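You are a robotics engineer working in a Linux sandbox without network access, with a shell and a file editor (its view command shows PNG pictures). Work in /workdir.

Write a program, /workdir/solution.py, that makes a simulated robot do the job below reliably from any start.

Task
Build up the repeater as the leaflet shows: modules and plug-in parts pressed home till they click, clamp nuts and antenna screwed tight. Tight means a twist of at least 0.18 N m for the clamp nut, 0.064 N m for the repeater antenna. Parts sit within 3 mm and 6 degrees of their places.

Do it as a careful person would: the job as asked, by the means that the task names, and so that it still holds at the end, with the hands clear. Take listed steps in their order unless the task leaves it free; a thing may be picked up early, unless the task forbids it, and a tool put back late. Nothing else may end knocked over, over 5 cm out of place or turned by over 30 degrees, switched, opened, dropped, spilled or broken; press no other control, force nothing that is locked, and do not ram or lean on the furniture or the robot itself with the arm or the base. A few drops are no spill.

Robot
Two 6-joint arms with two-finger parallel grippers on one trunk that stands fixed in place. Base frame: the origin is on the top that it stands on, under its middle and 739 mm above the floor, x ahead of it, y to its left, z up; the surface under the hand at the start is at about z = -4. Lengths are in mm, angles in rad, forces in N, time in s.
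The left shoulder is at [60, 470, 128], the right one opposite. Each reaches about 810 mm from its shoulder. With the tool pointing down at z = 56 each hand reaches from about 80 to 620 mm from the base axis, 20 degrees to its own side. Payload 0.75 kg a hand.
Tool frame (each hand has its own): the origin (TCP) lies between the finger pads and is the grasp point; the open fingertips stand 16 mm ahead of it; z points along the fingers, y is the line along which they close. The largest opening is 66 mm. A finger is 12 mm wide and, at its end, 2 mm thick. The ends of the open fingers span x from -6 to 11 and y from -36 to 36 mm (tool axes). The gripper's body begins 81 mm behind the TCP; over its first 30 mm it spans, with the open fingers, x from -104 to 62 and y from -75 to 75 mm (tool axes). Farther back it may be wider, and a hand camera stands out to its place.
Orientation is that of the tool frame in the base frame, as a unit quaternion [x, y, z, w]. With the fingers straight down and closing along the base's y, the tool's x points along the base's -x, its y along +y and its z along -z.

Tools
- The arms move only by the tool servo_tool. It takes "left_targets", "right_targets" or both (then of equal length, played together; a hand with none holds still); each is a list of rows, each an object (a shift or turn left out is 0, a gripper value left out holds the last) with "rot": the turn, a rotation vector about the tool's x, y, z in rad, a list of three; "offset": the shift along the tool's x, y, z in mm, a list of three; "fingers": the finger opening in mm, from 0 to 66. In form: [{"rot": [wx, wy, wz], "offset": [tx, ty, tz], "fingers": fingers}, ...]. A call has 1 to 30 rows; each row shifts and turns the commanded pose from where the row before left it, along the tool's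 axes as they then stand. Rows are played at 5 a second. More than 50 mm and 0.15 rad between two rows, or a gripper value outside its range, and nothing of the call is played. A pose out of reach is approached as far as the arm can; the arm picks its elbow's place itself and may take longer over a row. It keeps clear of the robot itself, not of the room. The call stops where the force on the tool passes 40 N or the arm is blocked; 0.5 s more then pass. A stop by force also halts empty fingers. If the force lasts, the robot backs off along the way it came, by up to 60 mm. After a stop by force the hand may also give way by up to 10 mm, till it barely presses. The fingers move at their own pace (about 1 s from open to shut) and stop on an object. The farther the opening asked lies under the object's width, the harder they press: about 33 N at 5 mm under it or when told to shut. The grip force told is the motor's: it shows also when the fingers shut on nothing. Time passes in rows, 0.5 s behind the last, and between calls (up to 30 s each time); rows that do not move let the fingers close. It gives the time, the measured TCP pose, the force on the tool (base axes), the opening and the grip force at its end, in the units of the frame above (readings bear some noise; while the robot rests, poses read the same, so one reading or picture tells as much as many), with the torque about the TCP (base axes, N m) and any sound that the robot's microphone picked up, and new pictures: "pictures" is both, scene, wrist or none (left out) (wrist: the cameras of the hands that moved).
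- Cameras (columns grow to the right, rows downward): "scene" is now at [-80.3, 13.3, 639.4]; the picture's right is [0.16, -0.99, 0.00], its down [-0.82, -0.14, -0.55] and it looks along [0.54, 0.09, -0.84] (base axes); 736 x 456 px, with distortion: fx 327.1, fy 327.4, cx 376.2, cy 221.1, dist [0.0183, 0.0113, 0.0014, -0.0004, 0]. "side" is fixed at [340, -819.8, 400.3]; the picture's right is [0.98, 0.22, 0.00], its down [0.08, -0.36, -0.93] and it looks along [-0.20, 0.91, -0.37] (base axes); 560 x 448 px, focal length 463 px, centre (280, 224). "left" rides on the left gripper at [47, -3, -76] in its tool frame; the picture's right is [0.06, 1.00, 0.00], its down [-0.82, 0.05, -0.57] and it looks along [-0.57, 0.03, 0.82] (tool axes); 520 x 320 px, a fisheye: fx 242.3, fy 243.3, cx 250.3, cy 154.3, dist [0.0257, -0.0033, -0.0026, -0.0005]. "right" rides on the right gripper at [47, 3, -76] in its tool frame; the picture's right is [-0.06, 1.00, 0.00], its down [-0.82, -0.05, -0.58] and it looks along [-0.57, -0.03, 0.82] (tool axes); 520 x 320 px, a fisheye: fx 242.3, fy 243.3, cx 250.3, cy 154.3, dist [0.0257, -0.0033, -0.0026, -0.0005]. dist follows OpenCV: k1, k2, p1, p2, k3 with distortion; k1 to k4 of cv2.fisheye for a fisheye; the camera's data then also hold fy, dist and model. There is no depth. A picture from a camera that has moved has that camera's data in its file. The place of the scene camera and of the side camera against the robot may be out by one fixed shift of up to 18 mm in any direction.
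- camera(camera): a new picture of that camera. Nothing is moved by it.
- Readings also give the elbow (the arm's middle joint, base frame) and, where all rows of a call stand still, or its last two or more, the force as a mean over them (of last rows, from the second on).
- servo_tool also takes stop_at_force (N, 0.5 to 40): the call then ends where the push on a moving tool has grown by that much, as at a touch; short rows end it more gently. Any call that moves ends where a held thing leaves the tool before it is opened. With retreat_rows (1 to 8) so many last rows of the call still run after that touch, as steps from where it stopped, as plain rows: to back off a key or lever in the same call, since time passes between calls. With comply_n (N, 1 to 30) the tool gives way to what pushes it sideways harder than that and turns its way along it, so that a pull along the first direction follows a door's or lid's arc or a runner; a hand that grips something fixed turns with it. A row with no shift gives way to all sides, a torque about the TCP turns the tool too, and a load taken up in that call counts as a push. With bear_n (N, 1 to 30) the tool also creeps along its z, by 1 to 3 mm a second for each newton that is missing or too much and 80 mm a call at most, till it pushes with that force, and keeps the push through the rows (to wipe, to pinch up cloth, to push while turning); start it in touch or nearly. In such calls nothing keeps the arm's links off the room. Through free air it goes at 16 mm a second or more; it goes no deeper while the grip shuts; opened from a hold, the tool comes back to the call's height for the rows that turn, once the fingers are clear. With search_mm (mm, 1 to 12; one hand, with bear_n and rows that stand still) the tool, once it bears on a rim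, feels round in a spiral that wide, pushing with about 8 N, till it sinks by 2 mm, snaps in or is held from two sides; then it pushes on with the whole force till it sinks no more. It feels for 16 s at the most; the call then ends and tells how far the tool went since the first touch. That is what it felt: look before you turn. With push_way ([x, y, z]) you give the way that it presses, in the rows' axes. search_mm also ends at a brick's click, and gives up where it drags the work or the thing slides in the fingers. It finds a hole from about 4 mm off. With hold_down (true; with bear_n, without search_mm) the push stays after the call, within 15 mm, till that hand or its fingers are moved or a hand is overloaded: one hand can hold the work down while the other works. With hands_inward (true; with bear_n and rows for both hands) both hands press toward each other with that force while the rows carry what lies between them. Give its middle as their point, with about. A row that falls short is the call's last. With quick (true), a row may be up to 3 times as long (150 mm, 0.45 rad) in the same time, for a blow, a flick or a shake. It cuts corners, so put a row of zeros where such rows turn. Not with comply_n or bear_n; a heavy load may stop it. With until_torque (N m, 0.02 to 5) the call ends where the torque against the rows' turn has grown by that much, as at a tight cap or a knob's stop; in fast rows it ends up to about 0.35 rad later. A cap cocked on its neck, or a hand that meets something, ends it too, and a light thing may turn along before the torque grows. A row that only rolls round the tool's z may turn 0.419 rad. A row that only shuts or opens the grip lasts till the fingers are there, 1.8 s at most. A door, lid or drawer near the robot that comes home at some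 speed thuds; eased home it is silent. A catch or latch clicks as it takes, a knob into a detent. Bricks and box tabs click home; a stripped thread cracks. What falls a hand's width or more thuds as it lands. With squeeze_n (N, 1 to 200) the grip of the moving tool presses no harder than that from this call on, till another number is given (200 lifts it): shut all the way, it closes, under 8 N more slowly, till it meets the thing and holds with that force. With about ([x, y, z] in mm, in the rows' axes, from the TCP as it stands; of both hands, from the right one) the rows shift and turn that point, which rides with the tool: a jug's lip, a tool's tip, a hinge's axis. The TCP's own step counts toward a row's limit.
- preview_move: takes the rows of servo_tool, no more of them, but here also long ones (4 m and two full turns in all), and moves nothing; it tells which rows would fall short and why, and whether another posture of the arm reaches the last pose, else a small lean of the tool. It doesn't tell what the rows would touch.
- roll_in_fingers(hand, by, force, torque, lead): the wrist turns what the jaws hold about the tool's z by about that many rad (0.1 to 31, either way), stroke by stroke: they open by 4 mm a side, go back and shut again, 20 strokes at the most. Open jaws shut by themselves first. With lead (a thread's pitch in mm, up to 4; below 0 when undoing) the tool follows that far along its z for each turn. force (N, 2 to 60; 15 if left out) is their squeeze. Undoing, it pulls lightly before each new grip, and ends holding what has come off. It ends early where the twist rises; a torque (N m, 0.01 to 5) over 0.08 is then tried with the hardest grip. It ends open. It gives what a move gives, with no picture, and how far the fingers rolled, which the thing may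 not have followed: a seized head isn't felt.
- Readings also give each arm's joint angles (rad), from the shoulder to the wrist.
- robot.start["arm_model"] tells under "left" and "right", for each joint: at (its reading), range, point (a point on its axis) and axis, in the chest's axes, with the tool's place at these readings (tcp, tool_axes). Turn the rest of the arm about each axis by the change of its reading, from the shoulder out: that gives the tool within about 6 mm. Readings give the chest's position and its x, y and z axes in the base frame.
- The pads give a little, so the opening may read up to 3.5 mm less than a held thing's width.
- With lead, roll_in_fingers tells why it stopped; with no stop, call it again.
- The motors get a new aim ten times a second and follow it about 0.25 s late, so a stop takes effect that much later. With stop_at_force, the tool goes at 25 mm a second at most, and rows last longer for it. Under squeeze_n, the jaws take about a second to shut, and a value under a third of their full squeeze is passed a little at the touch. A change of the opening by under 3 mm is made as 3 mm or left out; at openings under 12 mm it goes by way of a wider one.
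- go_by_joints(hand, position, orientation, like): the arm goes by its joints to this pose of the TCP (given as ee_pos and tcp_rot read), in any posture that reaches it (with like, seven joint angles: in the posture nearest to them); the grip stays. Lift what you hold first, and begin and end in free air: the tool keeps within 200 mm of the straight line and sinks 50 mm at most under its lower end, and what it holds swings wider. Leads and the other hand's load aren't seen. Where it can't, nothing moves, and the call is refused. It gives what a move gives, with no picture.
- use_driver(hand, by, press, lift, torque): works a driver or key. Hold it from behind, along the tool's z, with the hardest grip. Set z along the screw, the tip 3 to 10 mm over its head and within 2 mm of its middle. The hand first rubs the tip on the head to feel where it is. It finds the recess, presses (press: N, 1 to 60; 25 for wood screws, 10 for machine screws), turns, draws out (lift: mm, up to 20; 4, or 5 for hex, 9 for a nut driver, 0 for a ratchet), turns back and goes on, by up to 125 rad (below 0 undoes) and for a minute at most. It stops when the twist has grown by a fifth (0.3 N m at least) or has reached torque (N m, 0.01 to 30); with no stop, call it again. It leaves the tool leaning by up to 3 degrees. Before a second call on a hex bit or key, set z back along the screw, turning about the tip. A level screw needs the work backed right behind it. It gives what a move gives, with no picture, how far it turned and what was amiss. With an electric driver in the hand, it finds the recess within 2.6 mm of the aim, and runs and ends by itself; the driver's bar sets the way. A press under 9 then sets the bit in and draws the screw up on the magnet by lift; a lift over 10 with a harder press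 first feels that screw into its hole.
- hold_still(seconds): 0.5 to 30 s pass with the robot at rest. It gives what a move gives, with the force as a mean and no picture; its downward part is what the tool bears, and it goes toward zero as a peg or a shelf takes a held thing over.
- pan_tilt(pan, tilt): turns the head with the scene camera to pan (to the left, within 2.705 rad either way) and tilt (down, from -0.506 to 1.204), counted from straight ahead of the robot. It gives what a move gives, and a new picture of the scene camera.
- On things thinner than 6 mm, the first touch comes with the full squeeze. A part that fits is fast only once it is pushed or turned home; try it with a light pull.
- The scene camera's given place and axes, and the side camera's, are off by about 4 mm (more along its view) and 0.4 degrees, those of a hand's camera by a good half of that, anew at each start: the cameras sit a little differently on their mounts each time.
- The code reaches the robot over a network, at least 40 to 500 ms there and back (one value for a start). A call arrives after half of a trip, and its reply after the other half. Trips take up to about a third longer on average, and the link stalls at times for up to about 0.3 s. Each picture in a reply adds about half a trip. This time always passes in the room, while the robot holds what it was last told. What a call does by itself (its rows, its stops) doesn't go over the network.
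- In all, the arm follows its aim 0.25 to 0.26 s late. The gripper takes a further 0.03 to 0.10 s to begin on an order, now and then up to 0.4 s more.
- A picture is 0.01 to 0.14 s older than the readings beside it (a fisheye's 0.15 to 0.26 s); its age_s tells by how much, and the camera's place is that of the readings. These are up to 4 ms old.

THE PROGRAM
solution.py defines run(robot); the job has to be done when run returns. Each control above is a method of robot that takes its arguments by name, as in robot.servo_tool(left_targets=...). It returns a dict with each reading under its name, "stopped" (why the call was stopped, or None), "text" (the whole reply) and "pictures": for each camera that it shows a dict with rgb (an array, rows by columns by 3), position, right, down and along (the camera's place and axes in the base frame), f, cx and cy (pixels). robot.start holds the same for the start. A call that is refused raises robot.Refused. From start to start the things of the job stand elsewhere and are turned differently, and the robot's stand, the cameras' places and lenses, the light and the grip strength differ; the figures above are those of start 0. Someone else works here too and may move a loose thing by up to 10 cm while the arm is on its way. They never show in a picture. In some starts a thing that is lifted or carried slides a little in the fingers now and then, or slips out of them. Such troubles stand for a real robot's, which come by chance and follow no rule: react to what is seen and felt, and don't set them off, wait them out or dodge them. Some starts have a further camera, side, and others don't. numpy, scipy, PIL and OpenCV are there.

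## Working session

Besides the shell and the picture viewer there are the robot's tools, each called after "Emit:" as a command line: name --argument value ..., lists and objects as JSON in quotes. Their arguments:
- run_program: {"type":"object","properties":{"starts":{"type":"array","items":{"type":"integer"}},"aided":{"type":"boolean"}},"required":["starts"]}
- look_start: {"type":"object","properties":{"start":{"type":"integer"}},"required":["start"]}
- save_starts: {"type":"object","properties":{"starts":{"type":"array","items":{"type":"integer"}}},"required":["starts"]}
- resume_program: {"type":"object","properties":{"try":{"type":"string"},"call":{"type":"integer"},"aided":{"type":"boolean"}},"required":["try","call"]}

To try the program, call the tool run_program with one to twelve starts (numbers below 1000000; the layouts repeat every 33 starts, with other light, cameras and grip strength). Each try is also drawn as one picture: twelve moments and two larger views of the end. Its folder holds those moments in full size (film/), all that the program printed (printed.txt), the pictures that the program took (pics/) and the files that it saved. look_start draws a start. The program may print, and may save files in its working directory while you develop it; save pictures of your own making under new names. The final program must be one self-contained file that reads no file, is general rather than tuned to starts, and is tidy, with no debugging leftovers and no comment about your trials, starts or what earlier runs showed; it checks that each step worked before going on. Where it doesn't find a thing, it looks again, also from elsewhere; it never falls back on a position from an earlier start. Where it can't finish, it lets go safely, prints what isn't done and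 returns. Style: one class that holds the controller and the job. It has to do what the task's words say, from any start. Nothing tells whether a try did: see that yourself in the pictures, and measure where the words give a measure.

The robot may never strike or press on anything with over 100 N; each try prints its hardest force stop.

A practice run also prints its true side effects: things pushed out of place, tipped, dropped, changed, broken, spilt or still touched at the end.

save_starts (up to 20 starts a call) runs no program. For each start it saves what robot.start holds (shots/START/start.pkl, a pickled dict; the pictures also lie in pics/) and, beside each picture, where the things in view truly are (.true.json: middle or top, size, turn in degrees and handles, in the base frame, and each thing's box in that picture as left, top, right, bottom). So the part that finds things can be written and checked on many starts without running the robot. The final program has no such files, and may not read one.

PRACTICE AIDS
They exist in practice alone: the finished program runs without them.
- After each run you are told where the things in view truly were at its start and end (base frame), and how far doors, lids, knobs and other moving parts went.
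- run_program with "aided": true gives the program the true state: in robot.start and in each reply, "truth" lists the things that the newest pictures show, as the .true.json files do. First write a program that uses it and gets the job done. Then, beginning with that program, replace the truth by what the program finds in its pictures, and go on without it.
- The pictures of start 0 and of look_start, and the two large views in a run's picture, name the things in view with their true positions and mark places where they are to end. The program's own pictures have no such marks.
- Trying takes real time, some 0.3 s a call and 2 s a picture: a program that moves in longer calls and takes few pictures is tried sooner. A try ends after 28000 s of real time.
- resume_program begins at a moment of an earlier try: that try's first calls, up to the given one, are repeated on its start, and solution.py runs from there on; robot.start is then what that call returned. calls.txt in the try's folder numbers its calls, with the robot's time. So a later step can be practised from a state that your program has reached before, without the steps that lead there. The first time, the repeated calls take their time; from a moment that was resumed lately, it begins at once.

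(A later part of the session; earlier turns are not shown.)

Emit:
run_program --starts '[495,509,510,511,512,513,514,515,516,522,527,550]'

```text
start 495: the program ran to its end; ended at 2141 s after 790 calls; force stops 0; side effects: none; picture: runs/046_start495/film.png
truly, at the start (base frame, mm): clamp bar middle [161.0, 145.0, 17.0], turned -85.0 degrees; power module middle [397.0, 431.0, 16.0], turned -105.0 degrees; receiver module middle [53.0, 224.0, 16.0], turned -87.0 degrees; control module middle [349.0, 658.0, 16.0], turned -66.0 degrees; transmitter module middle [250.0, 441.0, 16.0], turned 163.0 degrees; orange link plug middle [68.0, -215.0, 6.0], turned -21.0 degrees; white link plug middle [44.0, 114.0, 6.0], turned 87.0 degrees; black link plug middle [518.0, -197.0, 6.0], turned -178.0 degrees; purple channel crystal middle [196.0, -341.0, 5.0], turned 0.0 degrees; teal channel crystal middle [156.0, -282.0, 5.0], turned 41.0 degrees; pink channel crystal middle [445.0, -99.0, 5.0], turned 82.0 degrees; brown channel crystal middle [174.0, -83.0, 5.0], turned 15.0 degrees; blade fuse middle [404.0, 89.0, 4.0], turned 170.0 degrees; blade fuse middle [280.0, -305.0, 4.0], turned -114.0 degrees; plan key middle [222.0, -251.0, 31.0], turned -89.0 degrees; squelch knob middle [161.0, -22.0, 9.0], turned -41.0 degrees
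truly, at the end (base frame, mm): clamp bar middle [333.0, 141.0, 76.0], turned -89.0 degrees; power module middle [286.0, 218.0, 42.0], turned -89.0 degrees; receiver module middle [287.0, 166.0, 42.0], turned -89.0 degrees; control module middle [288.0, 114.0, 47.0], turned -89.0 degrees; transmitter module middle [288.0, 62.0, 42.0], turned -89.0 degrees; orange link plug middle [239.0, 192.0, 77.0], turned 90.0 degrees; white link plug middle [240.0, 140.0, 77.0], turned 90.0 degrees; black link plug middle [240.0, 88.0, 77.0], turned -89.0 degrees; purple channel crystal middle [271.0, 166.0, 80.0], turned -90.0 degrees; teal channel crystal middle [301.0, 167.0, 80.0], turned 90.0 degrees; pink channel crystal middle [272.0, 62.0, 80.0], turned 91.0 degrees; brown channel crystal middle [302.0, 63.0, 80.0], turned 90.0 degrees; blade fuse middle [300.0, 219.0, 78.0], turned 90.0 degrees; blade fuse middle [270.0, 218.0, 78.0], turned -89.0 degrees; plan key middle [272.0, 114.0, 85.0], turned -90.0 degrees; squelch knob middle [302.0, 115.0, 81.0], turned -174.0 degrees
The repeater is built up.

start 509: the program ran to its end; ended at 2018 s after 801 calls; force stops 0; side effects: none; picture: runs/046_start509/film.png
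truly, at the start (base frame, mm): clamp bar middle [206.0, 67.0, 14.0], turned -74.0 degrees; power module middle [116.0, 286.0, 13.0], turned 34.0 degrees; receiver module middle [313.0, 546.0, 13.0], turned 165.0 degrees; control module middle [447.0, 460.0, 13.0], turned -136.0 degrees; transmitter module middle [282.0, 269.0, 27.0], turned -74.0 degrees; orange link plug middle [250.0, -379.0, 3.0], turned -106.0 degrees; white link plug middle [537.0, -152.0, 3.0], turned 108.0 degrees; black link plug middle [365.0, -61.0, 3.0], turned -175.0 degrees; purple channel crystal middle [408.0, -345.0, 3.0], turned 92.0 degrees; teal channel crystal middle [604.0, -343.0, 3.0], turned -173.0 degrees; pink channel crystal middle [504.0, -251.0, 3.0], turned -175.0 degrees; brown channel crystal middle [158.0, -215.0, 3.0], turned 149.0 degrees; blade fuse middle [536.0, -331.0, 2.0], turned -31.0 degrees; blade fuse middle [247.0, -181.0, 2.0], turned -78.0 degrees; plan key middle [307.0, -301.0, 28.0], turned -84.0 degrees; squelch knob middle [376.0, -169.0, 24.0], turned -101.0 degrees
truly, at the end (base frame, mm): clamp bar middle [375.0, 97.0, 74.0], turned 95.0 degrees; power module middle [323.0, 170.0, 39.0], turned -85.0 degrees; receiver module middle [328.0, 118.0, 39.0], turned -85.0 degrees; control module middle [332.0, 66.0, 44.0], turned -85.0 degrees; transmitter module middle [337.0, 14.0, 39.0], turned -85.0 degrees; orange link plug middle [278.0, 140.0, 74.0], turned 94.0 degrees; white link plug middle [282.0, 88.0, 74.0], turned 96.0 degrees; black link plug middle [287.0, 36.0, 74.0], turned 96.0 degrees; purple channel crystal middle [312.0, 117.0, 77.0], turned 95.0 degrees; teal channel crystal middle [342.0, 119.0, 77.0], turned 95.0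 degrees; pink channel crystal middle [321.0, 13.0, 77.0], turned 96.0 degrees; brown channel crystal middle [351.0, 16.0, 77.0], turned 94.0 degrees; blade fuse middle [307.0, 169.0, 76.0], turned -85.0 degrees; blade fuse middle [337.0, 171.0, 75.0], turned 95.0 degrees; plan key middle [316.0, 65.0, 82.0], turned -84.0 degrees; squelch knob middle [346.0, 67.0, 78.0], turned -36.0 degrees
right clamp nut, attempt 1: the fingers are blocked
right clamp nut, attempt 2: the fingers did not close on it
The repeater is built up.

start 510: the program ran to its end; ended at 1758 s after 714 calls; force stops 0; side effects: none; picture: runs/046_start510/film.png
truly, at the start (base frame, mm): clamp bar middle [238.0, 40.0, 16.0], turned -92.0 degrees; power module middle [467.0, 372.0, 15.0], turned -89.0 degrees; receiver module middle [183.0, 272.0, 15.0], turned -7.0 degrees; control module middle [388.0, 528.0, 15.0], turned -81.0 degrees; transmitter module middle [314.0, 313.0, 15.0], turned -31.0 degrees; orange link plug middle [217.0, -420.0, 5.0], turned -178.0 degrees; white link plug middle [347.0, -413.0, 5.0], turned -173.0 degrees; black link plug middle [212.0, -174.0, 5.0], turned 72.0 degrees; purple channel crystal middle [334.0, -122.0, 4.0], turned 63.0 degrees; teal channel crystal middle [516.0, -223.0, 4.0], turned 163.0 degrees; pink channel crystal middle [169.0, -45.0, 4.0], turned 78.0 degrees; brown channel crystal middle [532.0, -387.0, 4.0], turned 74.0 degrees; blade fuse middle [105.0, 84.0, 3.0], turned 162.0 degrees; blade fuse middle [474.0, -414.0, 3.0], turned -41.0 degrees; plan key middle [273.0, -348.0, 30.0], turned -91.0 degrees; squelch knob middle [334.0, -348.0, 26.0], turned 129.0 degrees
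truly, at the end (base frame, mm): clamp bar middle [402.0, 40.0, 84.0], turned 89.0 degrees; power module middle [356.0, 119.0, 41.0], turned -91.0 degrees; receiver module middle [354.0, 67.0, 41.0], turned -92.0 degrees; control module middle [353.0, 15.0, 46.0], turned -91.0 degrees; transmitter module middle [352.0, -37.0, 41.0], turned -91.0 degrees; orange link plug middle [217.0, -420.0, 5.0], turned -178.0 degrees; white link plug middle [347.0, -413.0, 5.0], turned -173.0 degrees; black link plug middle [212.0, -174.0, 5.0], turned 72.0 degrees; purple channel crystal middle [334.0, -122.0, 4.0], turned 63.0 degrees; teal channel crystal middle [516.0, -223.0, 4.0], turned 163.0 degrees; pink channel crystal middle [169.0, -45.0, 4.0], turned 78.0 degrees; brown channel crystal middle [532.0, -387.0, 4.0], turned 74.0 degrees; blade fuse middle [105.0, 84.0, 3.0], turned 162.0 degrees; blade fuse middle [474.0, -414.0, 3.0], turned -41.0 degrees; plan key middle [273.0, -348.0, 30.0], turned -91.0 degrees; squelch knob middle [335.0, -348.0, 26.0], turned 129.0 degrees
receiver module, attempt 1: it is not where it was
right clamp nut, attempt 1: it hangs by its edge
right clamp nut, attempt 2: it hangs by its edge
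right clamp nut, attempt 3: it hangs by its edge
right clamp nut, attempt 4: it hangs by its edge
right clamp nut, attempt 5: it does not go in
right clamp nut, attempt 6: it hangs by its edge
right clamp nut, attempt 7: it does not go in
right clamp nut, attempt 8: it hangs by its edge
Not done: right clamp nut, orange link, white link, black link, rear fuse, front fuse, teal crystal, purple crystal, brown crystal, pink crystal, squelch knob, plan key, antenna.

start 511: the program ran to its end; ended at 2375 s after 846 calls; force stops 0; side effects: none; picture: runs/046_start511/film.png
truly, at the start (base frame, mm): clamp bar middle [121.0, 16.0, 9.0], turned -94.0 degrees; power module middle [274.0, 496.0, 8.0], turned 163.0 degrees; receiver module middle [243.0, 236.0, 8.0], turned -88.0 degrees; control module middle [153.0, 347.0, 8.0], turned -69.0 degrees; transmitter module middle [376.0, 353.0, 8.0], turned -1.0 degrees; orange link plug middle [35.0, -132.0, -2.0], turned 92.0 degrees; white link plug middle [183.0, -186.0, -2.0], turned 112.0 degrees; black link plug middle [141.0, -323.0, -2.0], turned 160.0 degrees; purple channel crystal middle [411.0, -35.0, -2.0], turned -83.0 degrees; teal channel crystal middle [535.0, -192.0, -2.0], turned -124.0 degrees; pink channel crystal middle [111.0, -179.0, -2.0], turned 46.0 degrees; brown channel crystal middle [205.0, -411.0, -2.0], turned -105.0 degrees; blade fuse middle [376.0, -119.0, -3.0], turned 107.0 degrees; blade fuse middle [182.0, -7.0, -3.0], turned -17.0 degrees; plan key middle [253.0, -352.0, 23.0], turned -86.0 degrees; squelch knob middle [451.0, -340.0, 1.0], turned 178.0 degrees
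truly, at the end (base frame, mm): clamp bar middle [343.0, 44.0, 69.0], turned -87.0 degrees; power module middle [292.0, 120.0, 34.0], turned -86.0 degrees; receiver module middle [296.0, 68.0, 34.0], turned -87.0 degrees; control module middle [299.0, 16.0, 39.0], turned -86.0 degrees; transmitter module middle [303.0, -36.0, 34.0], turned -86.0 degrees; orange link plug middle [246.0, 91.0, 69.0], turned 95.0 degrees; white link plug middle [249.0, 39.0, 69.0], turned 94.0 degrees; black link plug middle [253.0, -13.0, 69.0], turned 94.0 degrees; purple channel crystal middle [280.0, 67.0, 72.0], turned 94.0 degrees; teal channel crystal middle [310.0, 69.0, 72.0], turned 95.0 degrees; pink channel crystal middle [287.0, -37.0, 72.0], turned 94.0 degrees; brown channel crystal middle [316.0, -35.0, 72.0], turned 94.0 degrees; blade fuse middle [276.0, 118.0, 70.0], turned 94.0 degrees; blade fuse middle [306.0, 120.0, 70.0], turned 93.0 degrees; plan key middle [283.0, 14.0, 77.0], turned 93.0 degrees; squelch knob middle [313.0, 17.0, 73.0], turned -30.0 degrees
receiver module, attempt 1: it has slid too far in the fingers
The repeater is built up.

start 512: the program ran to its end; ended at 2184 s after 826 calls; force stops 0; side effects: none; picture: runs/046_start512/film.png
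truly, at the start (base frame, mm): clamp bar middle [221.0, 80.0, 9.0], turned -89.0 degrees; power module middle [333.0, 372.0, 8.0], turned 97.0 degrees; receiver module middle [126.0, 181.0, 8.0], turned -159.0 degrees; control module middle [261.0, 275.0, 8.0], turned -93.0 degrees; transmitter module middle [482.0, 388.0, 8.0], turned 94.0 degrees; orange link plug middle [455.0, 48.0, -2.0], turned -63.0 degrees; white link plug middle [646.0, -219.0, -2.0], turned 30.0 degrees; black link plug middle [157.0, -374.0, -2.0], turned 154.0 degrees; purple channel crystal middle [494.0, -249.0, -3.0], turned -109.0 degrees; teal channel crystal middle [555.0, -300.0, -3.0], turned -123.0 degrees; pink channel crystal middle [210.0, -265.0, -3.0], turned -43.0 degrees; brown channel crystal middle [92.0, -70.0, -3.0], turned -172.0 degrees; blade fuse middle [163.0, -8.0, -4.0], turned -8.0 degrees; blade fuse middle [488.0, -172.0, -4.0], turned 84.0 degrees; plan key middle [252.0, -316.0, 23.0], turned -92.0 degrees; squelch knob middle [147.0, -153.0, 1.0], turned -174.0 degrees
truly, at the end (base frame, mm): clamp bar middle [385.0, 70.0, 68.0], turned 87.0 degrees; power module middle [342.0, 149.0, 33.0], turned -92.0 degrees; receiver module middle [340.0, 97.0, 33.0], turned -93.0 degrees; control module middle [337.0, 45.0, 39.0], turned -93.0 degrees; transmitter module middle [335.0, -7.0, 34.0], turned -93.0 degrees; orange link plug middle [293.0, 125.0, 69.0], turned 87.0 degrees; white link plug middle [291.0, 73.0, 69.0], turned 87.0 degrees; black link plug middle [288.0, 22.0, 69.0], turned 88.0 degrees; purple channel crystal middle [324.0, 98.0, 72.0], turned 90.0 degrees; teal channel crystal middle [354.0, 97.0, 72.0], turned 87.0 degrees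; pink channel crystal middle [319.0, -6.0, 72.0], turned 87.0 degrees; brown channel crystal middle [349.0, -7.0, 72.0], turned 87.0 degrees; blade fuse middle [326.0, 150.0, 70.0], turned 87.0 degrees; blade fuse middle [356.0, 149.0, 70.0], turned 86.0 degrees; plan key middle [321.0, 46.0, 77.0], turned 88.0 degrees; squelch knob middle [351.0, 45.0, 73.0], turned 5.0 degrees
control module, attempt 1: it is not where it was
The repeater is built up.

start 513: the program ran to its end; ended at 1790 s after 716 calls; force stops 0; side effects: none; picture: runs/046_start513/film.png
truly, at the start (base frame, mm): clamp bar middle [164.0, 91.0, 17.0], turned -72.0 degrees; power module middle [290.0, 498.0, 16.0], turned 35.0 degrees; receiver module middle [391.0, 308.0, 16.0], turned -78.0 degrees; control module middle [483.0, 438.0, 16.0], turned -161.0 degrees; transmitter module middle [195.0, 298.0, 16.0], turned -96.0 degrees; orange link plug middle [471.0, -50.0, 6.0], turned -63.0 degrees; white link plug middle [129.0, -154.0, 6.0], turned 135.0 degrees; black link plug middle [582.0, -272.0, 6.0], turned -53.0 degrees; purple channel crystal middle [73.0, -227.0, 5.0], turned 174.0 degrees; teal channel crystal middle [508.0, -247.0, 5.0], turned 27.0 degrees; pink channel crystal middle [97.0, -275.0, 5.0], turned -109.0 degrees; brown channel crystal middle [459.0, -363.0, 5.0], turned -104.0 degrees; blade fuse middle [538.0, -336.0, 4.0], turned 36.0 degrees; blade fuse middle [198.0, -257.0, 4.0], turned -117.0 degrees; plan key middle [272.0, -301.0, 31.0], turned -90.0 degrees; squelch knob middle [391.0, -275.0, 27.0], turned 32.0 degrees
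truly, at the end (base frame, mm): clamp bar middle [385.0, 91.0, 76.0], turned -90.0 degrees; power module middle [339.0, 168.0, 42.0], turned -90.0 degrees; receiver module middle [339.0, 116.0, 42.0], turned -90.0 degrees; control module middle [339.0, 64.0, 47.0], turned -90.0 degrees; transmitter module middle [340.0, 12.0, 42.0], turned -90.0 degrees; orange link plug middle [291.0, 141.0, 77.0], turned 90.0 degrees; white link plug middle [291.0, 90.0, 77.0], turned 90.0 degrees; black link plug middle [292.0, 38.0, 77.0], turned 91.0 degrees; purple channel crystal middle [323.0, 116.0, 80.0], turned 90.0 degrees; teal channel crystal middle [353.0, 116.0, 80.0], turned 90.0 degrees; pink channel crystal middle [324.0, 12.0, 80.0], turned 90.0 degrees; brown channel crystal middle [354.0, 12.0, 80.0], turned 90.0 degrees; blade fuse middle [323.0, 168.0, 78.0], turned 90.0 degrees; blade fuse middle [353.0, 168.0, 78.0], turned 89.0 degrees; plan key middle [324.0, 63.0, 85.0], turned 89.0 degrees; squelch knob middle [354.0, 64.0, 81.0], turned 67.0 degrees
The repeater is built up.

start 514: the program ran to its end; ended at 2138 s after 792 calls; force stops 0; side effects: none; picture: runs/046_start514/film.png
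truly, at the start (base frame, mm): clamp bar middle [207.0, 140.0, 7.0], turned -91.0 degrees; power module middle [421.0, 500.0, 6.0], turned -5.0 degrees; receiver module middle [377.0, 404.0, 20.0], turned -94.0 degrees; control module middle [285.0, 567.0, 6.0], turned -177.0 degrees; transmitter module middle [84.0, 283.0, 6.0], turned 88.0 degrees; orange link plug middle [63.0, -134.0, -4.0], turned 131.0 degrees; white link plug middle [578.0, -204.0, -4.0], turned 75.0 degrees; black link plug middle [125.0, -60.0, -4.0], turned 54.0 degrees; purple channel crystal middle [159.0, -161.0, -4.0], turned -155.0 degrees; teal channel crystal middle [182.0, -98.0, -4.0], turned 16.0 degrees; pink channel crystal middle [195.0, -26.0, -4.0], turned -24.0 degrees; brown channel crystal middle [443.0, 42.0, -4.0], turned -73.0 degrees; blade fuse middle [479.0, -289.0, -5.0], turned -123.0 degrees; blade fuse middle [487.0, -157.0, -5.0], turned -21.0 degrees; plan key middle [249.0, -227.0, 21.0], turned -91.0 degrees; squelch knob middle [406.0, -277.0, -1.0], turned -108.0 degrees
truly, at the end (base frame, mm): clamp bar middle [374.0, 160.0, 67.0], turned -92.0 degrees; power module middle [330.0, 240.0, 32.0], turned -91.0 degrees; receiver module middle [328.0, 188.0, 32.0], turned -91.0 degrees; control module middle [327.0, 136.0, 37.0], turned -91.0 degrees; transmitter module middle [326.0, 84.0, 32.0], turned -91.0 degrees; orange link plug middle [281.0, 215.0, 67.0], turned 89.0 degrees; white link plug middle [280.0, 163.0, 67.0], turned 88.0 degrees; black link plug middle [279.0, 111.0, 67.0], turned 88.0 degrees; purple channel crystal middle [312.0, 188.0, 70.0], turned -91.0 degrees; teal channel crystal middle [342.0, 188.0, 70.0], turned 89.0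 degrees; pink channel crystal middle [310.0, 84.0, 70.0], turned 90.0 degrees; brown channel crystal middle [340.0, 84.0, 70.0], turned 88.0 degrees; blade fuse middle [314.0, 240.0, 69.0], turned -91.0 degrees; blade fuse middle [344.0, 239.0, 68.0], turned 89.0 degrees; plan key middle [311.0, 136.0, 75.0], turned 88.0 degrees; squelch knob middle [341.0, 136.0, 71.0], turned 102.0 degrees
right clamp nut, attempt 1: stopped in row 7 (left hand): the held thing left the tool; the commanded pose is now the measured one
front fuse, attempt 1: it is not where it was
The repeater is built up.

start 515: the program ran to its end; ended at 2135 s after 842 calls; force stops 0; side effects: none; picture: runs/046_start515/film.png
truly, at the start (base frame, mm): clamp bar middle [249.0, 22.0, 13.0], turned -82.0 degrees; power module middle [425.0, 436.0, 12.0], turned -149.0 degrees; receiver module middle [227.0, 284.0, 12.0], turned -145.0 degrees; control module middle [234.0, 520.0, 12.0], turned -155.0 degrees; transmitter module middle [470.0, 286.0, 12.0], turned 0.0 degrees; orange link plug middle [411.0, -376.0, 2.0], turned 11.0 degrees; white link plug middle [563.0, -385.0, 2.0], turned 103.0 degrees; black link plug middle [605.0, -204.0, 2.0], turned 31.0 degrees; purple channel crystal middle [504.0, -77.0, 2.0], turned 54.0 degrees; teal channel crystal middle [195.0, 38.0, 2.0], turned -150.0 degrees; pink channel crystal middle [268.0, -202.0, 2.0], turned -142.0 degrees; brown channel crystal middle [483.0, 65.0, 2.0], turned -20.0 degrees; blade fuse middle [255.0, -289.0, 1.0], turned 4.0 degrees; blade fuse middle [540.0, -191.0, 1.0], turned -90.0 degrees; plan key middle [343.0, -320.0, 27.0], turned -84.0 degrees; squelch knob middle [262.0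, -120.0, 5.0], turned 150.0 degrees
truly, at the end (base frame, mm): clamp bar middle [417.0, 79.0, 73.0], turned -84.0 degrees; power module middle [364.0, 152.0, 38.0], turned -84.0 degrees; receiver module middle [370.0, 101.0, 38.0], turned -84.0 degrees; control module middle [375.0, 49.0, 43.0], turned -84.0 degrees; transmitter module middle [380.0, -3.0, 38.0], turned -84.0 degrees; orange link plug middle [319.0, 121.0, 73.0], turned 96.0 degrees; white link plug middle [325.0, 70.0, 73.0], turned 96.0 degrees; black link plug middle [330.0, 18.0, 73.0], turned 96.0 degrees; purple channel crystal middle [354.0, 99.0, 76.0], turned 95.0 degrees; teal channel crystal middle [384.0, 102.0, 76.0], turned 95.0 degrees; pink channel crystal middle [365.0, -5.0, 76.0], turned 96.0 degrees; brown channel crystal middle [394.0, -1.0, 76.0], turned 96.0 degrees; blade fuse middle [348.0, 151.0, 74.0], turned 96.0 degrees; blade fuse middle [378.0, 154.0, 74.0], turned 95.0 degrees; plan key middle [359.0, 47.0, 81.0], turned -84.0 degrees; squelch knob middle [389.0, 50.0, 77.0], turned 83.0 degrees
control module, attempt 1: it has slid too far in the fingers
The repeater is built up.

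start 516: the program ran to its end; ended at 2137 s after 774 calls; force stops 0; side effects: none; picture: runs/046_start516/film.png
truly, at the start (base frame, mm): clamp bar middle [244.0, -12.0, 7.0], turned -87.0 degrees; power module middle [445.0, 236.0, 6.0], turned 0.0 degrees; receiver module middle [293.0, 319.0, 6.0], turned -54.0 degrees; control module middle [238.0, 485.0, 6.0], turned -162.0 degrees; transmitter module middle [237.0, 191.0, 6.0], turned -97.0 degrees; orange link plug middle [102.0, -181.0, -4.0], turned 174.0 degrees; white link plug middle [149.0, -322.0, -4.0], turned -21.0 degrees; black link plug middle [165.0, 50.0, -4.0], turned -16.0 degrees; purple channel crystal middle [157.0, -129.0, -4.0], turned -162.0 degrees; teal channel crystal middle [531.0, -302.0, -4.0], turned -180.0 degrees; pink channel crystal middle [550.0, -348.0, -4.0], turned 116.0 degrees; brown channel crystal middle [476.0, -74.0, -4.0], turned -75.0 degrees; blade fuse middle [460.0, 69.0, -5.0], turned 144.0 degrees; blade fuse middle [281.0, -478.0, -5.0], turned -9.0 degrees; plan key middle [307.0, -389.0, 21.0], turned -86.0 degrees; squelch knob middle [214.0, -164.0, -1.0], turned 77.0 degrees
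truly, at the end (base frame, mm): clamp bar middle [397.0, 8.0, 67.0], turned -87.0 degrees; power module middle [347.0, 82.0, 32.0], turned -86.0 degrees; receiver module middle [350.0, 30.0, 32.0], turned -87.0 degrees; control module middle [354.0, -21.0, 37.0], turned -86.0 degrees; transmitter module middle [357.0, -73.0, 32.0], turned -86.0 degrees; orange link plug middle [301.0, 53.0, 67.0], turned 93.0 degrees; white link plug middle [304.0, 2.0, 67.0], turned 94.0 degrees; black link plug middle [307.0, -50.0, 67.0], turned 94.0 degrees; purple channel crystal middle [335.0, 30.0, 70.0], turned 94.0 degrees; teal channel crystal middle [364.0, 31.0, 70.0], turned 93.0 degrees; pink channel crystal middle [341.0, -74.0, 70.0], turned 94.0 degrees; brown channel crystal middle [371.0, -72.0, 70.0], turned 94.0 degrees; blade fuse middle [361.0, 84.0, 69.0], turned 94.0 degrees; blade fuse middle [331.0, 82.0, 69.0], turned 93.0 degrees; plan key middle [338.0, -23.0, 75.0], turned -87.0 degrees; squelch knob middle [368.0, -20.0, 71.0], turned -11.0 degrees
The repeater is built up.

start 522: the program ran to its end; ended at 2348 s after 822 calls; force stops 1, the hardest at 40 N; side effects: none; picture: runs/046_start522/film.png
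truly, at the start (base frame, mm): clamp bar middle [218.0, 23.0, 10.0], turned -91.0 degrees; power module middle [229.0, 352.0, 9.0], turned -65.0 degrees; receiver module middle [85.0, 210.0, 9.0], turned -88.0 degrees; control module middle [401.0, 488.0, 9.0], turned -62.0 degrees; transmitter module middle [398.0, 305.0, 9.0], turned -60.0 degrees; orange link plug middle [133.0, -85.0, -1.0], turned 141.0 degrees; white link plug middle [533.0, -272.0, -1.0], turned -82.0 degrees; black link plug middle [221.0, -171.0, -1.0], turned -54.0 degrees; purple channel crystal middle [458.0, -98.0, -2.0], turned -46.0 degrees; teal channel crystal middle [132.0, -25.0, -2.0], turned 13.0 degrees; pink channel crystal middle [106.0, -300.0, -2.0], turned -57.0 degrees; brown channel crystal middle [122.0, -222.0, -2.0], turned 9.0 degrees; blade fuse middle [293.0, -151.0, -3.0], turned 7.0 degrees; blade fuse middle [215.0, -404.0, -3.0], turned -34.0 degrees; plan key middle [283.0, -379.0, 24.0], turned -88.0 degrees; squelch knob middle [521.0, -348.0, 2.0], turned -115.0 degrees
truly, at the end (base frame, mm): clamp bar middle [384.0, 16.0, 69.0], turned -88.0 degrees; power module middle [336.0, 91.0, 34.0], turned -88.0 degrees; receiver module middle [338.0, 39.0, 34.0], turned -88.0 degrees; control module middle [340.0, -12.0, 39.0], turned -88.0 degrees; transmitter module middle [342.0, -64.0, 35.0], turned -88.0 degrees; orange link plug middle [289.0, 64.0, 70.0], turned 92.0 degrees; white link plug middle [291.0, 12.0, 70.0], turned 91.0 degrees; black link plug middle [293.0, -40.0, 70.0], turned 92.0 degrees; purple channel crystal middle [322.0, 39.0, 73.0], turned 92.0 degrees; teal channel crystal middle [352.0, 40.0, 72.0], turned 92.0 degrees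; pink channel crystal middle [326.0, -65.0, 73.0], turned 92.0 degrees; brown channel crystal middle [356.0, -64.0, 73.0], turned 92.0 degrees; blade fuse middle [320.0, 91.0, 70.0], turned 91.0 degrees; blade fuse middle [350.0, 92.0, 71.0], turned 92.0 degrees; plan key middle [324.0, -13.0, 78.0], turned 92.0 degrees; squelch knob middle [354.0, -12.0, 74.0], turned 114.0 degrees
front fuse, attempt 1: stopped in row 3 (right hand): the held thing left the tool; the commanded pose is now the measured one
squelch knob, attempt 1: stopped in row 4 (right hand): the force on the tool passed its limit at 40 N (the readings are from after the stop); the commanded pose is now the measured one
The repeater is built up.

start 527: the program ran to its end; ended at 1969 s after 806 calls; force stops 0; side effects: none; picture: runs/046_start527/film.png
truly, at the start (base frame, mm): clamp bar middle [261.0, 80.0, 11.0], turned -82.0 degrees; power module middle [156.0, 256.0, 10.0], turned 23.0 degrees; receiver module middle [285.0, 265.0, 24.0], turned -91.0 degrees; control module middle [432.0, 366.0, 10.0], turned 60.0 degrees; transmitter module middle [280.0, 530.0, 10.0], turned -59.0 degrees; orange link plug middle [164.0, -288.0, 0.0], turned -96.0 degrees; white link plug middle [273.0, -230.0, 0.0], turned -91.0 degrees; black link plug middle [195.0, -197.0, 0.0], turned -115.0 degrees; purple channel crystal middle [216.0, -49.0, -1.0], turned 78.0 degrees; teal channel crystal middle [667.0, -240.0, -1.0], turned 98.0 degrees; pink channel crystal middle [561.0, -202.0, -1.0], turned 167.0 degrees; brown channel crystal middle [310.0, -135.0, -1.0], turned -82.0 degrees; blade fuse middle [260.0, -101.0, -2.0], turned 78.0 degrees; blade fuse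 middle [489.0, 48.0, -2.0], turned -90.0 degrees; plan key middle [337.0, -354.0, 25.0], turned -85.0 degrees; squelch knob middle [252.0, -354.0, 3.0], turned 48.0 degrees
truly, at the end (base frame, mm): clamp bar middle [421.0, 43.0, 71.0], turned 94.0 degrees; power module middle [369.0, 118.0, 36.0], turned -85.0 degrees; receiver module middle [373.0, 66.0, 36.0], turned -85.0 degrees; control module middle [377.0, 14.0, 41.0], turned -85.0 degrees; transmitter module middle [382.0, -38.0, 36.0], turned -85.0 degrees; orange link plug middle [323.0, 88.0, 71.0], turned 95.0 degrees; white link plug middle [328.0, 36.0, 71.0], turned 95.0 degrees; black link plug middle [332.0, -16.0, 71.0], turned 95.0 degrees; purple channel crystal middle [357.0, 65.0, 74.0], turned 95.0 degrees; teal channel crystal middle [387.0, 67.0, 74.0], turned 95.0 degrees; pink channel crystal middle [366.0, -39.0, 74.0], turned 95.0 degrees; brown channel crystal middle [396.0, -36.0, 74.0], turned 94.0 degrees; blade fuse middle [353.0, 117.0, 73.0], turned 94.0 degrees; blade fuse middle [383.0, 119.0, 72.0], turned 94.0 degrees; plan key middle [361.0, 13.0, 79.0], turned -86.0 degrees; squelch knob middle [391.0, 15.0, 75.0], turned 98.0 degrees
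power module, attempt 1: stopped in row 6 (left hand): the held thing left the tool; the commanded pose is now the measured one
antenna, attempt 1: it does not stand in its seat
The repeater is built up.

start 550: the program ran to its end; ended at 2014 s after 807 calls; force stops 0; side effects: none; picture: runs/046_start550/film.png
truly, at the start (base frame, mm): clamp bar middle [258.0, -7.0, 10.0], turned -89.0 degrees; power module middle [414.0, 310.0, 9.0], turned -133.0 degrees; receiver module middle [287.0, 205.0, 9.0], turned 109.0 degrees; control module middle [484.0, 467.0, 9.0], turned 61.0 degrees; transmitter module middle [215.0, 347.0, 9.0], turned 154.0 degrees; orange link plug middle [205.0, -432.0, -1.0], turned -79.0 degrees; white link plug middle [195.0, -108.0, -1.0], turned 22.0 degrees; black link plug middle [212.0, -252.0, -1.0], turned 162.0 degrees; purple channel crystal middle [70.0, -285.0, -2.0], turned 45.0 degrees; teal channel crystal middle [159.0, 105.0, -2.0], turned -161.0 degrees; pink channel crystal middle [563.0, -244.0, -2.0], turned 125.0 degrees; brown channel crystal middle [493.0, -115.0, -2.0], turned -156.0 degrees; blade fuse middle [557.0, -420.0, -3.0], turned -48.0 degrees; blade fuse middle [520.0, -335.0, -3.0], turned -67.0 degrees; plan key middle [299.0, -381.0, 24.0], turned -91.0 degrees; squelch knob middle [389.0, -177.0, 20.0], turned 97.0 degrees
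truly, at the end (base frame, mm): clamp bar middle [420.0, 7.0, 69.0], turned -91.0 degrees; power module middle [375.0, 86.0, 34.0], turned -91.0 degrees; receiver module middle [374.0, 34.0, 34.0], turned -91.0 degrees; control module middle [373.0, -18.0, 39.0], turned -91.0 degrees; transmitter module middle [373.0, -70.0, 35.0], turned -91.0 degrees; orange link plug middle [326.0, 61.0, 70.0], turned 88.0 degrees; white link plug middle [326.0, 9.0, 70.0], turned 90.0 degrees; black link plug middle [325.0, -43.0, 70.0], turned 90.0 degrees; purple channel crystal middle [358.0, 34.0, 73.0], turned 89.0 degrees; teal channel crystal middle [388.0, 34.0, 72.0], turned 89.0 degrees; pink channel crystal middle [357.0, -70.0, 73.0], turned 89.0 degrees; brown channel crystal middle [387.0, -70.0, 73.0], turned 89.0 degrees; blade fuse middle [359.0, 86.0, 70.0], turned 88.0 degrees; blade fuse middle [389.0, 86.0, 70.0], turned 88.0 degrees; plan key middle [358.0, -17.0, 78.0], turned -91.0 degrees; squelch knob middle [387.0, -18.0, 74.0], turned 9.0 degrees
The repeater is built up.
```

View /workdir/runs/046_start510/film.png

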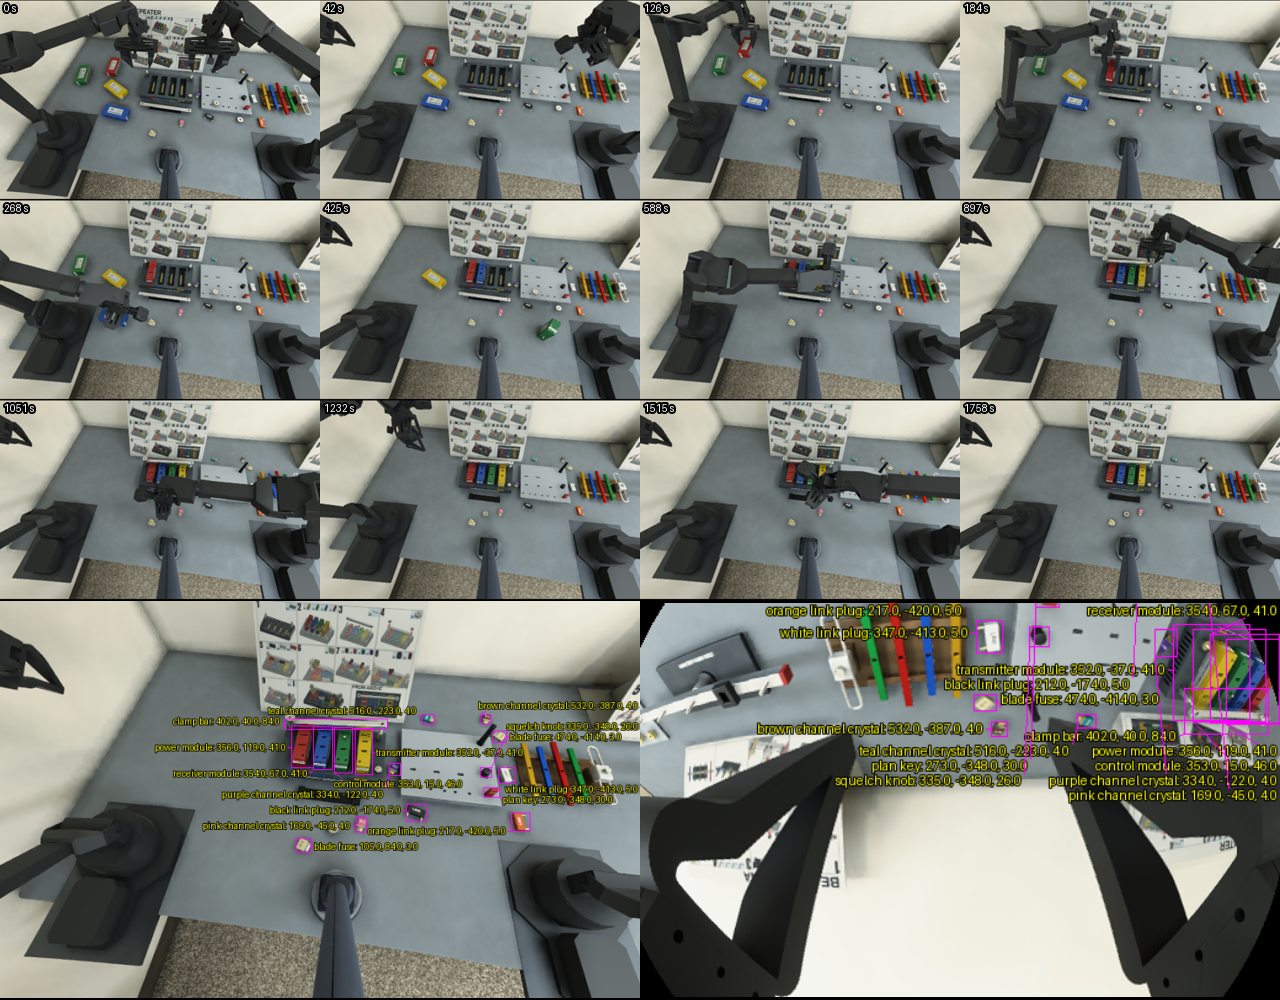

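```bash
cd /workdir && cp solution.py final_046.py; ls runs/046_start510/pics | grep png | wc -l; ls runs/046_start510/pics | grep png | tr '\n' ' '; cat dev/spy.py; cat dev/x1.py dev/x9.py
```

```text
192
000_left.png 000_right.png 000_scene.png 000_side.png 008_scene.png 009_right.png 010_right.png 012_right.png 013_right.png 015_right.png 020_left.png 021_left.png 023_left.png 025_left.png 026_left.png 028_left.png 029_left.png 032_left.png 035_left.png 040_left.png 043_left.png 052_left.png 057_left.png 060_left.png 062_left.png 065_left.png 070_left.png 080_left.png 082_left.png 084_left.png 086_left.png 088_left.png 090_left.png 091_left.png 094_left.png 096_left.png 101_left.png 103_left.png 111_left.png 116_left.png 118_left.png 120_left.png 123_left.png 128_left.png 134_left.png 138_left.png 147_left.png 148_left.png 150_left.png 154_left.png 157_left.png 167_right.png 171_right.png 174_right.png 175_right.png 178_right.png 182_right.png 193_left.png 195_left.png 197_left.png 201_left.png 204_left.png 211_left.png 216_left.png 218_left.png 219_left.png 222_left.png 226_left.png 235_left.png 236_left.png 240_left.png 243_left.png 244_left.png 247_left.png 251_left.png 255_right.png 256_right.png 257_right.png 261_right.png 263_right.png 264_right.png 268_right.png 272_right.png 276_left.png 340_left.png 344_right.png 345_right.png 346_right.png 351_right.png 352_right.png 353_right.png 356_right.png 361_right.png 366_right.png 371_right.png 376_right.png 382_right.png 386_left.png 391_right.png 395_right.png 396_right.png 397_right.png 400_right.png 405_right.png 410_right.png 414_right.png 421_right.png 425_left.png 429_right.png 433_right.png 435_right.png 436_right.png 439_right.png 444_right.png 449_right.png 454_right.png 459_right.png 463_right.png 470_right.png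 474_left.png 478_right.png 482_right.png 483_right.png 484_right.png 488_right.png 493_right.png 498_right.png 502_right.png 508_right.png 512_left.png 517_right.png 521_right.png 522_right.png 523_right.png 526_right.png 531_right.png 536_right.png 541_right.png 547_right.png 552_right.png 557_right.png 562_right.png 567_right.png 572_right.png 577_right.png 582_right.png 588_right.png 593_right.png 597_right.png 603_right.png 607_left.png 611_right.png 616_right.png 617_right.png 618_right.png 621_right.png 626_right.png 631_right.png 635_right.png 641_right.png 642_right.png 643_right.png 647_right.png 650_right.png 651_right.png 654_right.png 659_right.png 664_right.png 669_right.png 674_right.png 679_right.png 684_right.png 689_right.png 695_right.png 700_right.png 705_right.png 710_right.png 715_right.png 720_right.png 724_right.png 730_right.png 731_right.png 732_right.png 737_right.png 738_right.png 739_right.png 742_right.png 747_right.png 752_right.png 757_right.png 762_right.png 766_right.png # ---- dev instrumentation
exec(open('/workdir/dev/tools.py').read())
SPY=Record(job=None,n=0,f=None,ctx='')
def say(*a): SPY.job.robot.say(*[np.round(x,1) if isinstance(x,np.ndarray) and x.size>2 else x for x in a])
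def keep(tag,**k):
    if SPY.f is None:SPY.f=open('spy.pkl','wb');os.makedirs('ov',exist_ok=True)
    j=SPY.job;pickle.dump((tag,j.robot.n,dict(k,parts=[(p.pose,p.seated) for p in j.parts],state=j.state)),SPY.f);SPY.f.flush()
def overlay(tag,sights):
    os.makedirs('ov',exist_ok=True);cv2.imwrite(f'ov/{SPY.job.robot.n:04d}_{tag.replace(" ","_")}.jpg',draw(sights,2,text=f'{os.getcwd().split("start")[-1]}#{SPY.job.robot.n} {tag}'),[1,80])
def B(p,T=None): return place(inverse(SPY.job.bench()),place(p.pose if T is None else T,p.middle)).round()
def _wrap():
    global refit,recognise,fit,find_grip
    r0,c0,f0,h0=refit,recognise,fit,find_grip
    D=lambda part,a,b:step_of(inverse(a@shift(*part.middle))@b@shift(*part.middle))*U
    def fit(*a,**k):
        r=f0(*a,**k);SPY.fit=r;return r
    def refit(views,part,pose,spread,hiders=(),tries=2):
        r=r0(views,part,pose,spread,hiders,tries);who=sys._getframe(1).f_code.co_name;view=views[-1]
        if who not in('<genexpr>','<listcomp>','best_of','recognise','find_grip','check_neighbours','find_seat'):
            say(f' {who} {r.share:.2f}/{r.sought.sum():.0f}',D(part,pose,r.pose) if who=='pick' else step_of(inverse(SPY.job.chassis()@part.seat)@r.pose)*U)
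            overlay(who,[sight_of(view,part.model,r.pose,hiders=hiders)]);keep(who,view=slim(view),name=part.name,pose=pose,out=r.pose,spread=spread)
        elif who=='find_seat' and r.share<.7:say(f' host {r.share:.2f}/{r.sought.sum():.0f}',D(part,pose,r.pose))
        elif who=='check_neighbours' and r.share<.55 and r.sought[0]>20:say(f' neighbour {part.name} {r.share:.2f}/{r.sought.sum():.0f}')
        return r
    def find_grip(view,part,tool,grips,expected):
        r,sl=h0(view,part,tool,grips,expected);grip=grips[-1];d=D(part,tool@grip,r.pose);say(f' {"SLID" if sl else "grip"} {r.share:.2f}/{r.sought.sum():.0f}',d)
        overlay('grip',[sight_of(view,part.model,r.pose)]);keep('grip',view=slim(view),name=part.name,tool=tool,grip=grip,expected=expected,out=r.pose);return r,sl
    def recognise(views,part,feet,reach,hiders=(),guesses=()):
        r=c0(views,part,feet,reach,hiders,guesses);view=views[-1]
        if sys._getframe(1).f_code.co_name=='inspect':
            say(f' inspect {part.name} {view.hand} {r.belief:.2f}',r.sure,B(part,r.pose),r.pose[2,:3],r.shares.round(2).tolist());overlay('rec',[sight_of(view,part.model,r.pose,hiders=hiders)])
            keep('rec',view=slim(view),looks=len(views),name=part.name,feet=feet,reach=reach,out=r.pose,guesses=guesses)
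        else:SPY.tried.setdefault(part.name,[]).append(r)
        return r
    J=RepeaterJob;g0=J.register
    def register(s,view,*a,**k):
        p=view.pose;ok=g0(s,view,*a,**k);r=SPY.fit
        say(' register',ok if r.sought.sum()>70 else 'True-few',r.shares.round(2).tolist(),r.sought.round().tolist(),difference(view.pose,p)*U,s.state[28:]*([1,1,57.3]*2));return ok
    J.register=register
    s0=J.search
    def search(s,parts,views):
        SPY.tried={};keep('search',views=[slim(v) for v in views],name=[p.name for p in parts],a=[p.ruled_out for p in parts]);old=[p.pose for p in parts];s0(s,parts,views)
        for p,o in zip(parts,old):
            if len(parts)==1 or o is None or p.pose is None or norm(B(p)-B(p,o))>15:say(' found' if len(parts)>1 else 'SEARCH',p.name,None if p.pose is None else B(p),' '.join(f'{r.belief:.2f}'[1:]+'*'*(r.pose is p.pose) for r in SPY.tried.get(p.name,[])))
    J.search=search
    p0=J.plan
    def plan(s,part,*a,**k):
        snapshot(s);m=p0(s,part,*a,**k)
        if m is None:return say('NOPLAN',part.name)
        tl=lambda T:np.degrees(np.arccos(-T[2,2]))*np.sign(T[2,0]+1e-6);end=s.chassis()@part.seat@m.twin if m.stop is None else m.stop
        say(f'PLAN {part.name} {m.hand} w{m.width:.0f} c{m.cost:.1f} g{part.grasps.costs[m.index]:.1f} {tl(part.pose@m.grasp):.0f}>{tl(end@m.grasp):.0f}','seat' if m.stop is None else B(part,m.stop));return m
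    J.plan=plan
    def tell(name):
        f=getattr(J,name)
        def g(s,*a,**k):
            say('CALL',name);r=f(s,*a,**k)
            if name=='plan_drag':say(' way',r.hand,r.way,r.pose[2,:3])
            return r
        setattr(J,name,g)
    for name in('plan_drag','lay_down','survey'):tell(name)
    f1=J.fingers
    def fingers(s,hand,w,**k):
        T=s.tool(hand);f1(s,hand,w,**k)
        if sys._getframe(1).f_code.co_name!='stroke':say(f' fingers {w:.0f} ->',s.opening(hand),'off',difference(T,tool_at(hand,s.goals[hand]))[:3],'moved',difference(s.tool(hand),T)[:3],s.reading[hand+'_grasp_force'])
    J.fingers=fingers
    m0=J.landing
    def landing(s,part,hand,rim):
        m=m0(s,part,hand,rim);L=sys._getframe(1).f_locals
        say('miss',step_of(inverse(m.seat)@s.tool(hand)@s.grip)*U,F(s,hand),'IN' if m.entered else 'out','aim',L['aim'].round(1),'lag',(s.lag(hand)[:3]@m.seat[:3,:3]));return m
    J.landing=landing
    l0=J.glide
    def glide(s,hand,pose,*a,**k):
        l0(s,hand,pose,*a,**k);f=sys._getframe(1)
        if f.f_code.co_name=='push_home':say(' push' if s.held else ' press',hand,k['push'],difference(s.tool(hand),f.f_locals['pose'])[:3],F(s,hand))
        if f.f_code.co_name=='drag':say(' drag',s.lag(hand)[:3],F(s,hand))
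    J.glide=glide
    t0=J.settle
    def settle(s,hand):
        if norm(s.lag(hand)[:3])>2.5:say(' settle',s.lag(hand)[:3],F(s,hand))
        t0(s,hand)
    J.settle=settle
    i0=J.attempt
    def attempt(s,what,step,*a):
        snapshot(s);say('BEGIN',what);r=i0(s,what,step,*a);say('DONE' if r else 'GAVE UP',what)
        return r
    J.attempt=attempt
    k0=J.stroke
    def stroke(s,part,hand,pose,angle,*a,**k):
        r=k0(s,part,hand,pose,angle,*a,**k);say(f' stroke {angle} {k.get("until_torque",0):.2f}',r,SPY.roll[-2]);return r
    J.stroke=stroke;k1=J.roll;SPY.roll=[]
    def roll(s,hand,angle,**k):
        q=s.joints(hand)[5];g=tool_at(hand,s.goals[hand]);k1(s,hand,angle,**k);SPY.roll.append(f'{s.joints(hand)[5]-q:.2f} {difference(s.tool(hand),g)[:3].round(1)} {F(s,hand)} {s.reading[hand+"_wrist_torque"][2]} {s.opening(hand)} {s.reading[hand+"_grasp_force"]}')
    J.roll=roll
_wrap()
def F(j,h): return np.array(j.reading.get(h+'_mean force') or j.reading[h+'_contact_force'])
def snapshot(j):
    d={k:v for k,v in vars(j).items() if k not in('robot','reading','parts','held','views')};d['parts']=[{k:v for k,v in vars(p).items() if k in('pose','seated','trace')} for p in j.parts]
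    d['held']=[p is j.held for p in j.parts];os.makedirs('snap',exist_ok=True);pickle.dump(d,open(f'snap/{j.robot.n}.pkl','wb'))
def print(*a,**k):
    import builtins
    if 'file' in k:return builtins.print(*a,**k)
    t=' '.join(map(str,a));e=sys.exc_info()[1]
    if e is not None:
        t=t.split(', attempt')[0]+' '+str(e).split('): ')[-1][:42]
        if not isinstance(e,RuntimeError):say('CRASH',traceback.format_exc());t='CRASH '+t
    say('MISHAP' if e else 'PRINT',t);builtins.print(f'#{SPY.job.robot.n}',t)
def run(robot):
    robot=Rec(robot);j=SPY.job=RepeaterJob(robot)
    if not RESUME:return j.build()
    restore(j,RESUME)
    for p in j.parts:
        if not p.seated and (not j.attempt(p.name,j.install,p) or p.name==UNTIL):break
    j.attempt('withdrawing',j.withdraw)
RESUME=UNTIL=None
RESUME=None
_r0=RepeaterJob.route
def _route(s,hand,goal,widths):
    try:return _r0(s,hand,goal,widths)
    except RuntimeError:
        snapshot(s);keep('route',hand=hand,goal=goal,widths=widths);say('ROUTE',hand,[f.name for f in traceback.extract_stack()[-6:-1]],s.joints(hand).round(2).tolist(),np.round(goal,2).tolist(),widths);raise
RepeaterJob.route=_route
def run(robot):
    robot=Rec(robot);j=SPY.job=RepeaterJob(robot)
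    j.find_mounts();j.attempt('look',j.take_stock)
    for p in j.parts[:7]:
        if not j.attempt(p.name,j.install,p):break
    j.attempt('withdrawing',j.withdraw)
```

```bash
cd /workdir && python - <<'EOF'
import cv2,numpy as np,glob
d='runs/046_start510/pics/'
names=['235_left','236_left','240_left','243_left','244_left','247_left','251_left','255_right','256_right','257_right','261_right','263_right','264_right','268_right','272_right','276_left']
ims=[]
for n in names:
    im=cv2.imread(d+n+'.png');cv2.putText(im,n,(5,20),0,0.7,(0,255,255),2);ims.append(im)
cv2.imwrite('v/a.png',np.vstack([np.hstack(ims[i:i+4]) for i in range(0,16,4)]))
EOF
sed -n 200,280p runs/046_start510/calls.txt | tr '\n' ';'
```

```text
200 617.4 s servo_tool;201 619.7 s servo_tool;202 623.8 s servo_tool;203 627.6 s servo_tool;204 629.3 s servo_tool;205 631.1 s servo_tool;206 633.1 s servo_tool;207 635.0 s servo_tool;208 637.5 s servo_tool;209 638.6 s servo_tool;210 640.0 s servo_tool;211 642.7 s servo_tool;212 648.1 s servo_tool;213 653.2 s servo_tool;214 658.2 s servo_tool;215 662.7 s servo_tool;216 668.5 s servo_tool;217 669.9 s servo_tool;218 672.6 s servo_tool;219 674.1 s servo_tool;220 676.3 s servo_tool;221 680.6 s servo_tool;222 684.7 s servo_tool;223 686.6 s servo_tool;224 688.5 s servo_tool;225 689.9 s servo_tool;226 691.6 s servo_tool;227 693.3 s servo_tool;228 694.5 s servo_tool;229 695.8 s servo_tool;230 698.8 s servo_tool;231 704.2 s servo_tool;232 709.1 s servo_tool;233 713.1 s servo_tool;234 717.0 s servo_tool;235 720.1 s servo_tool;236 721.2 s servo_tool;237 722.6 s servo_tool;238 723.8 s servo_tool;239 727.1 s servo_tool;240 728.2 s servo_tool;241 729.6 s servo_tool;242 732.9 s servo_tool;243 734.0 s servo_tool;244 735.3 s servo_tool;245 738.6 s servo_tool;246 740.0 s servo_tool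;247 743.3 s servo_tool;248 744.5 s servo_tool;249 746.0 s servo_tool;250 749.5 s servo_tool;251 750.9 s servo_tool;252 754.3 s servo_tool;253 755.4 s servo_tool;254 756.8 s servo_tool;255 760.5 s servo_tool;256 762.2 s servo_tool;257 765.6 s servo_tool;258 766.7 s servo_tool;259 768.0 s servo_tool;260 771.4 s servo_tool;261 772.7 s servo_tool;262 776.1 s servo_tool;263 777.2 s servo_tool;264 778.6 s servo_tool;265 781.9 s servo_tool;266 783.2 s servo_tool;267 786.6 s servo_tool;268 787.7 s servo_tool;269 789.1 s servo_tool;270 792.1 s servo_tool;271 793.5 s servo_tool;272 794.4 s go_by_joints;273 797.1 s servo_tool;274 798.3 s servo_tool;275 799.8 s servo_tool;276 801.3 s servo_tool;277 802.6 s servo_tool;278 803.6 s go_by_joints;279 804.7 s servo_tool;280 805.8 s servo_tool;
```

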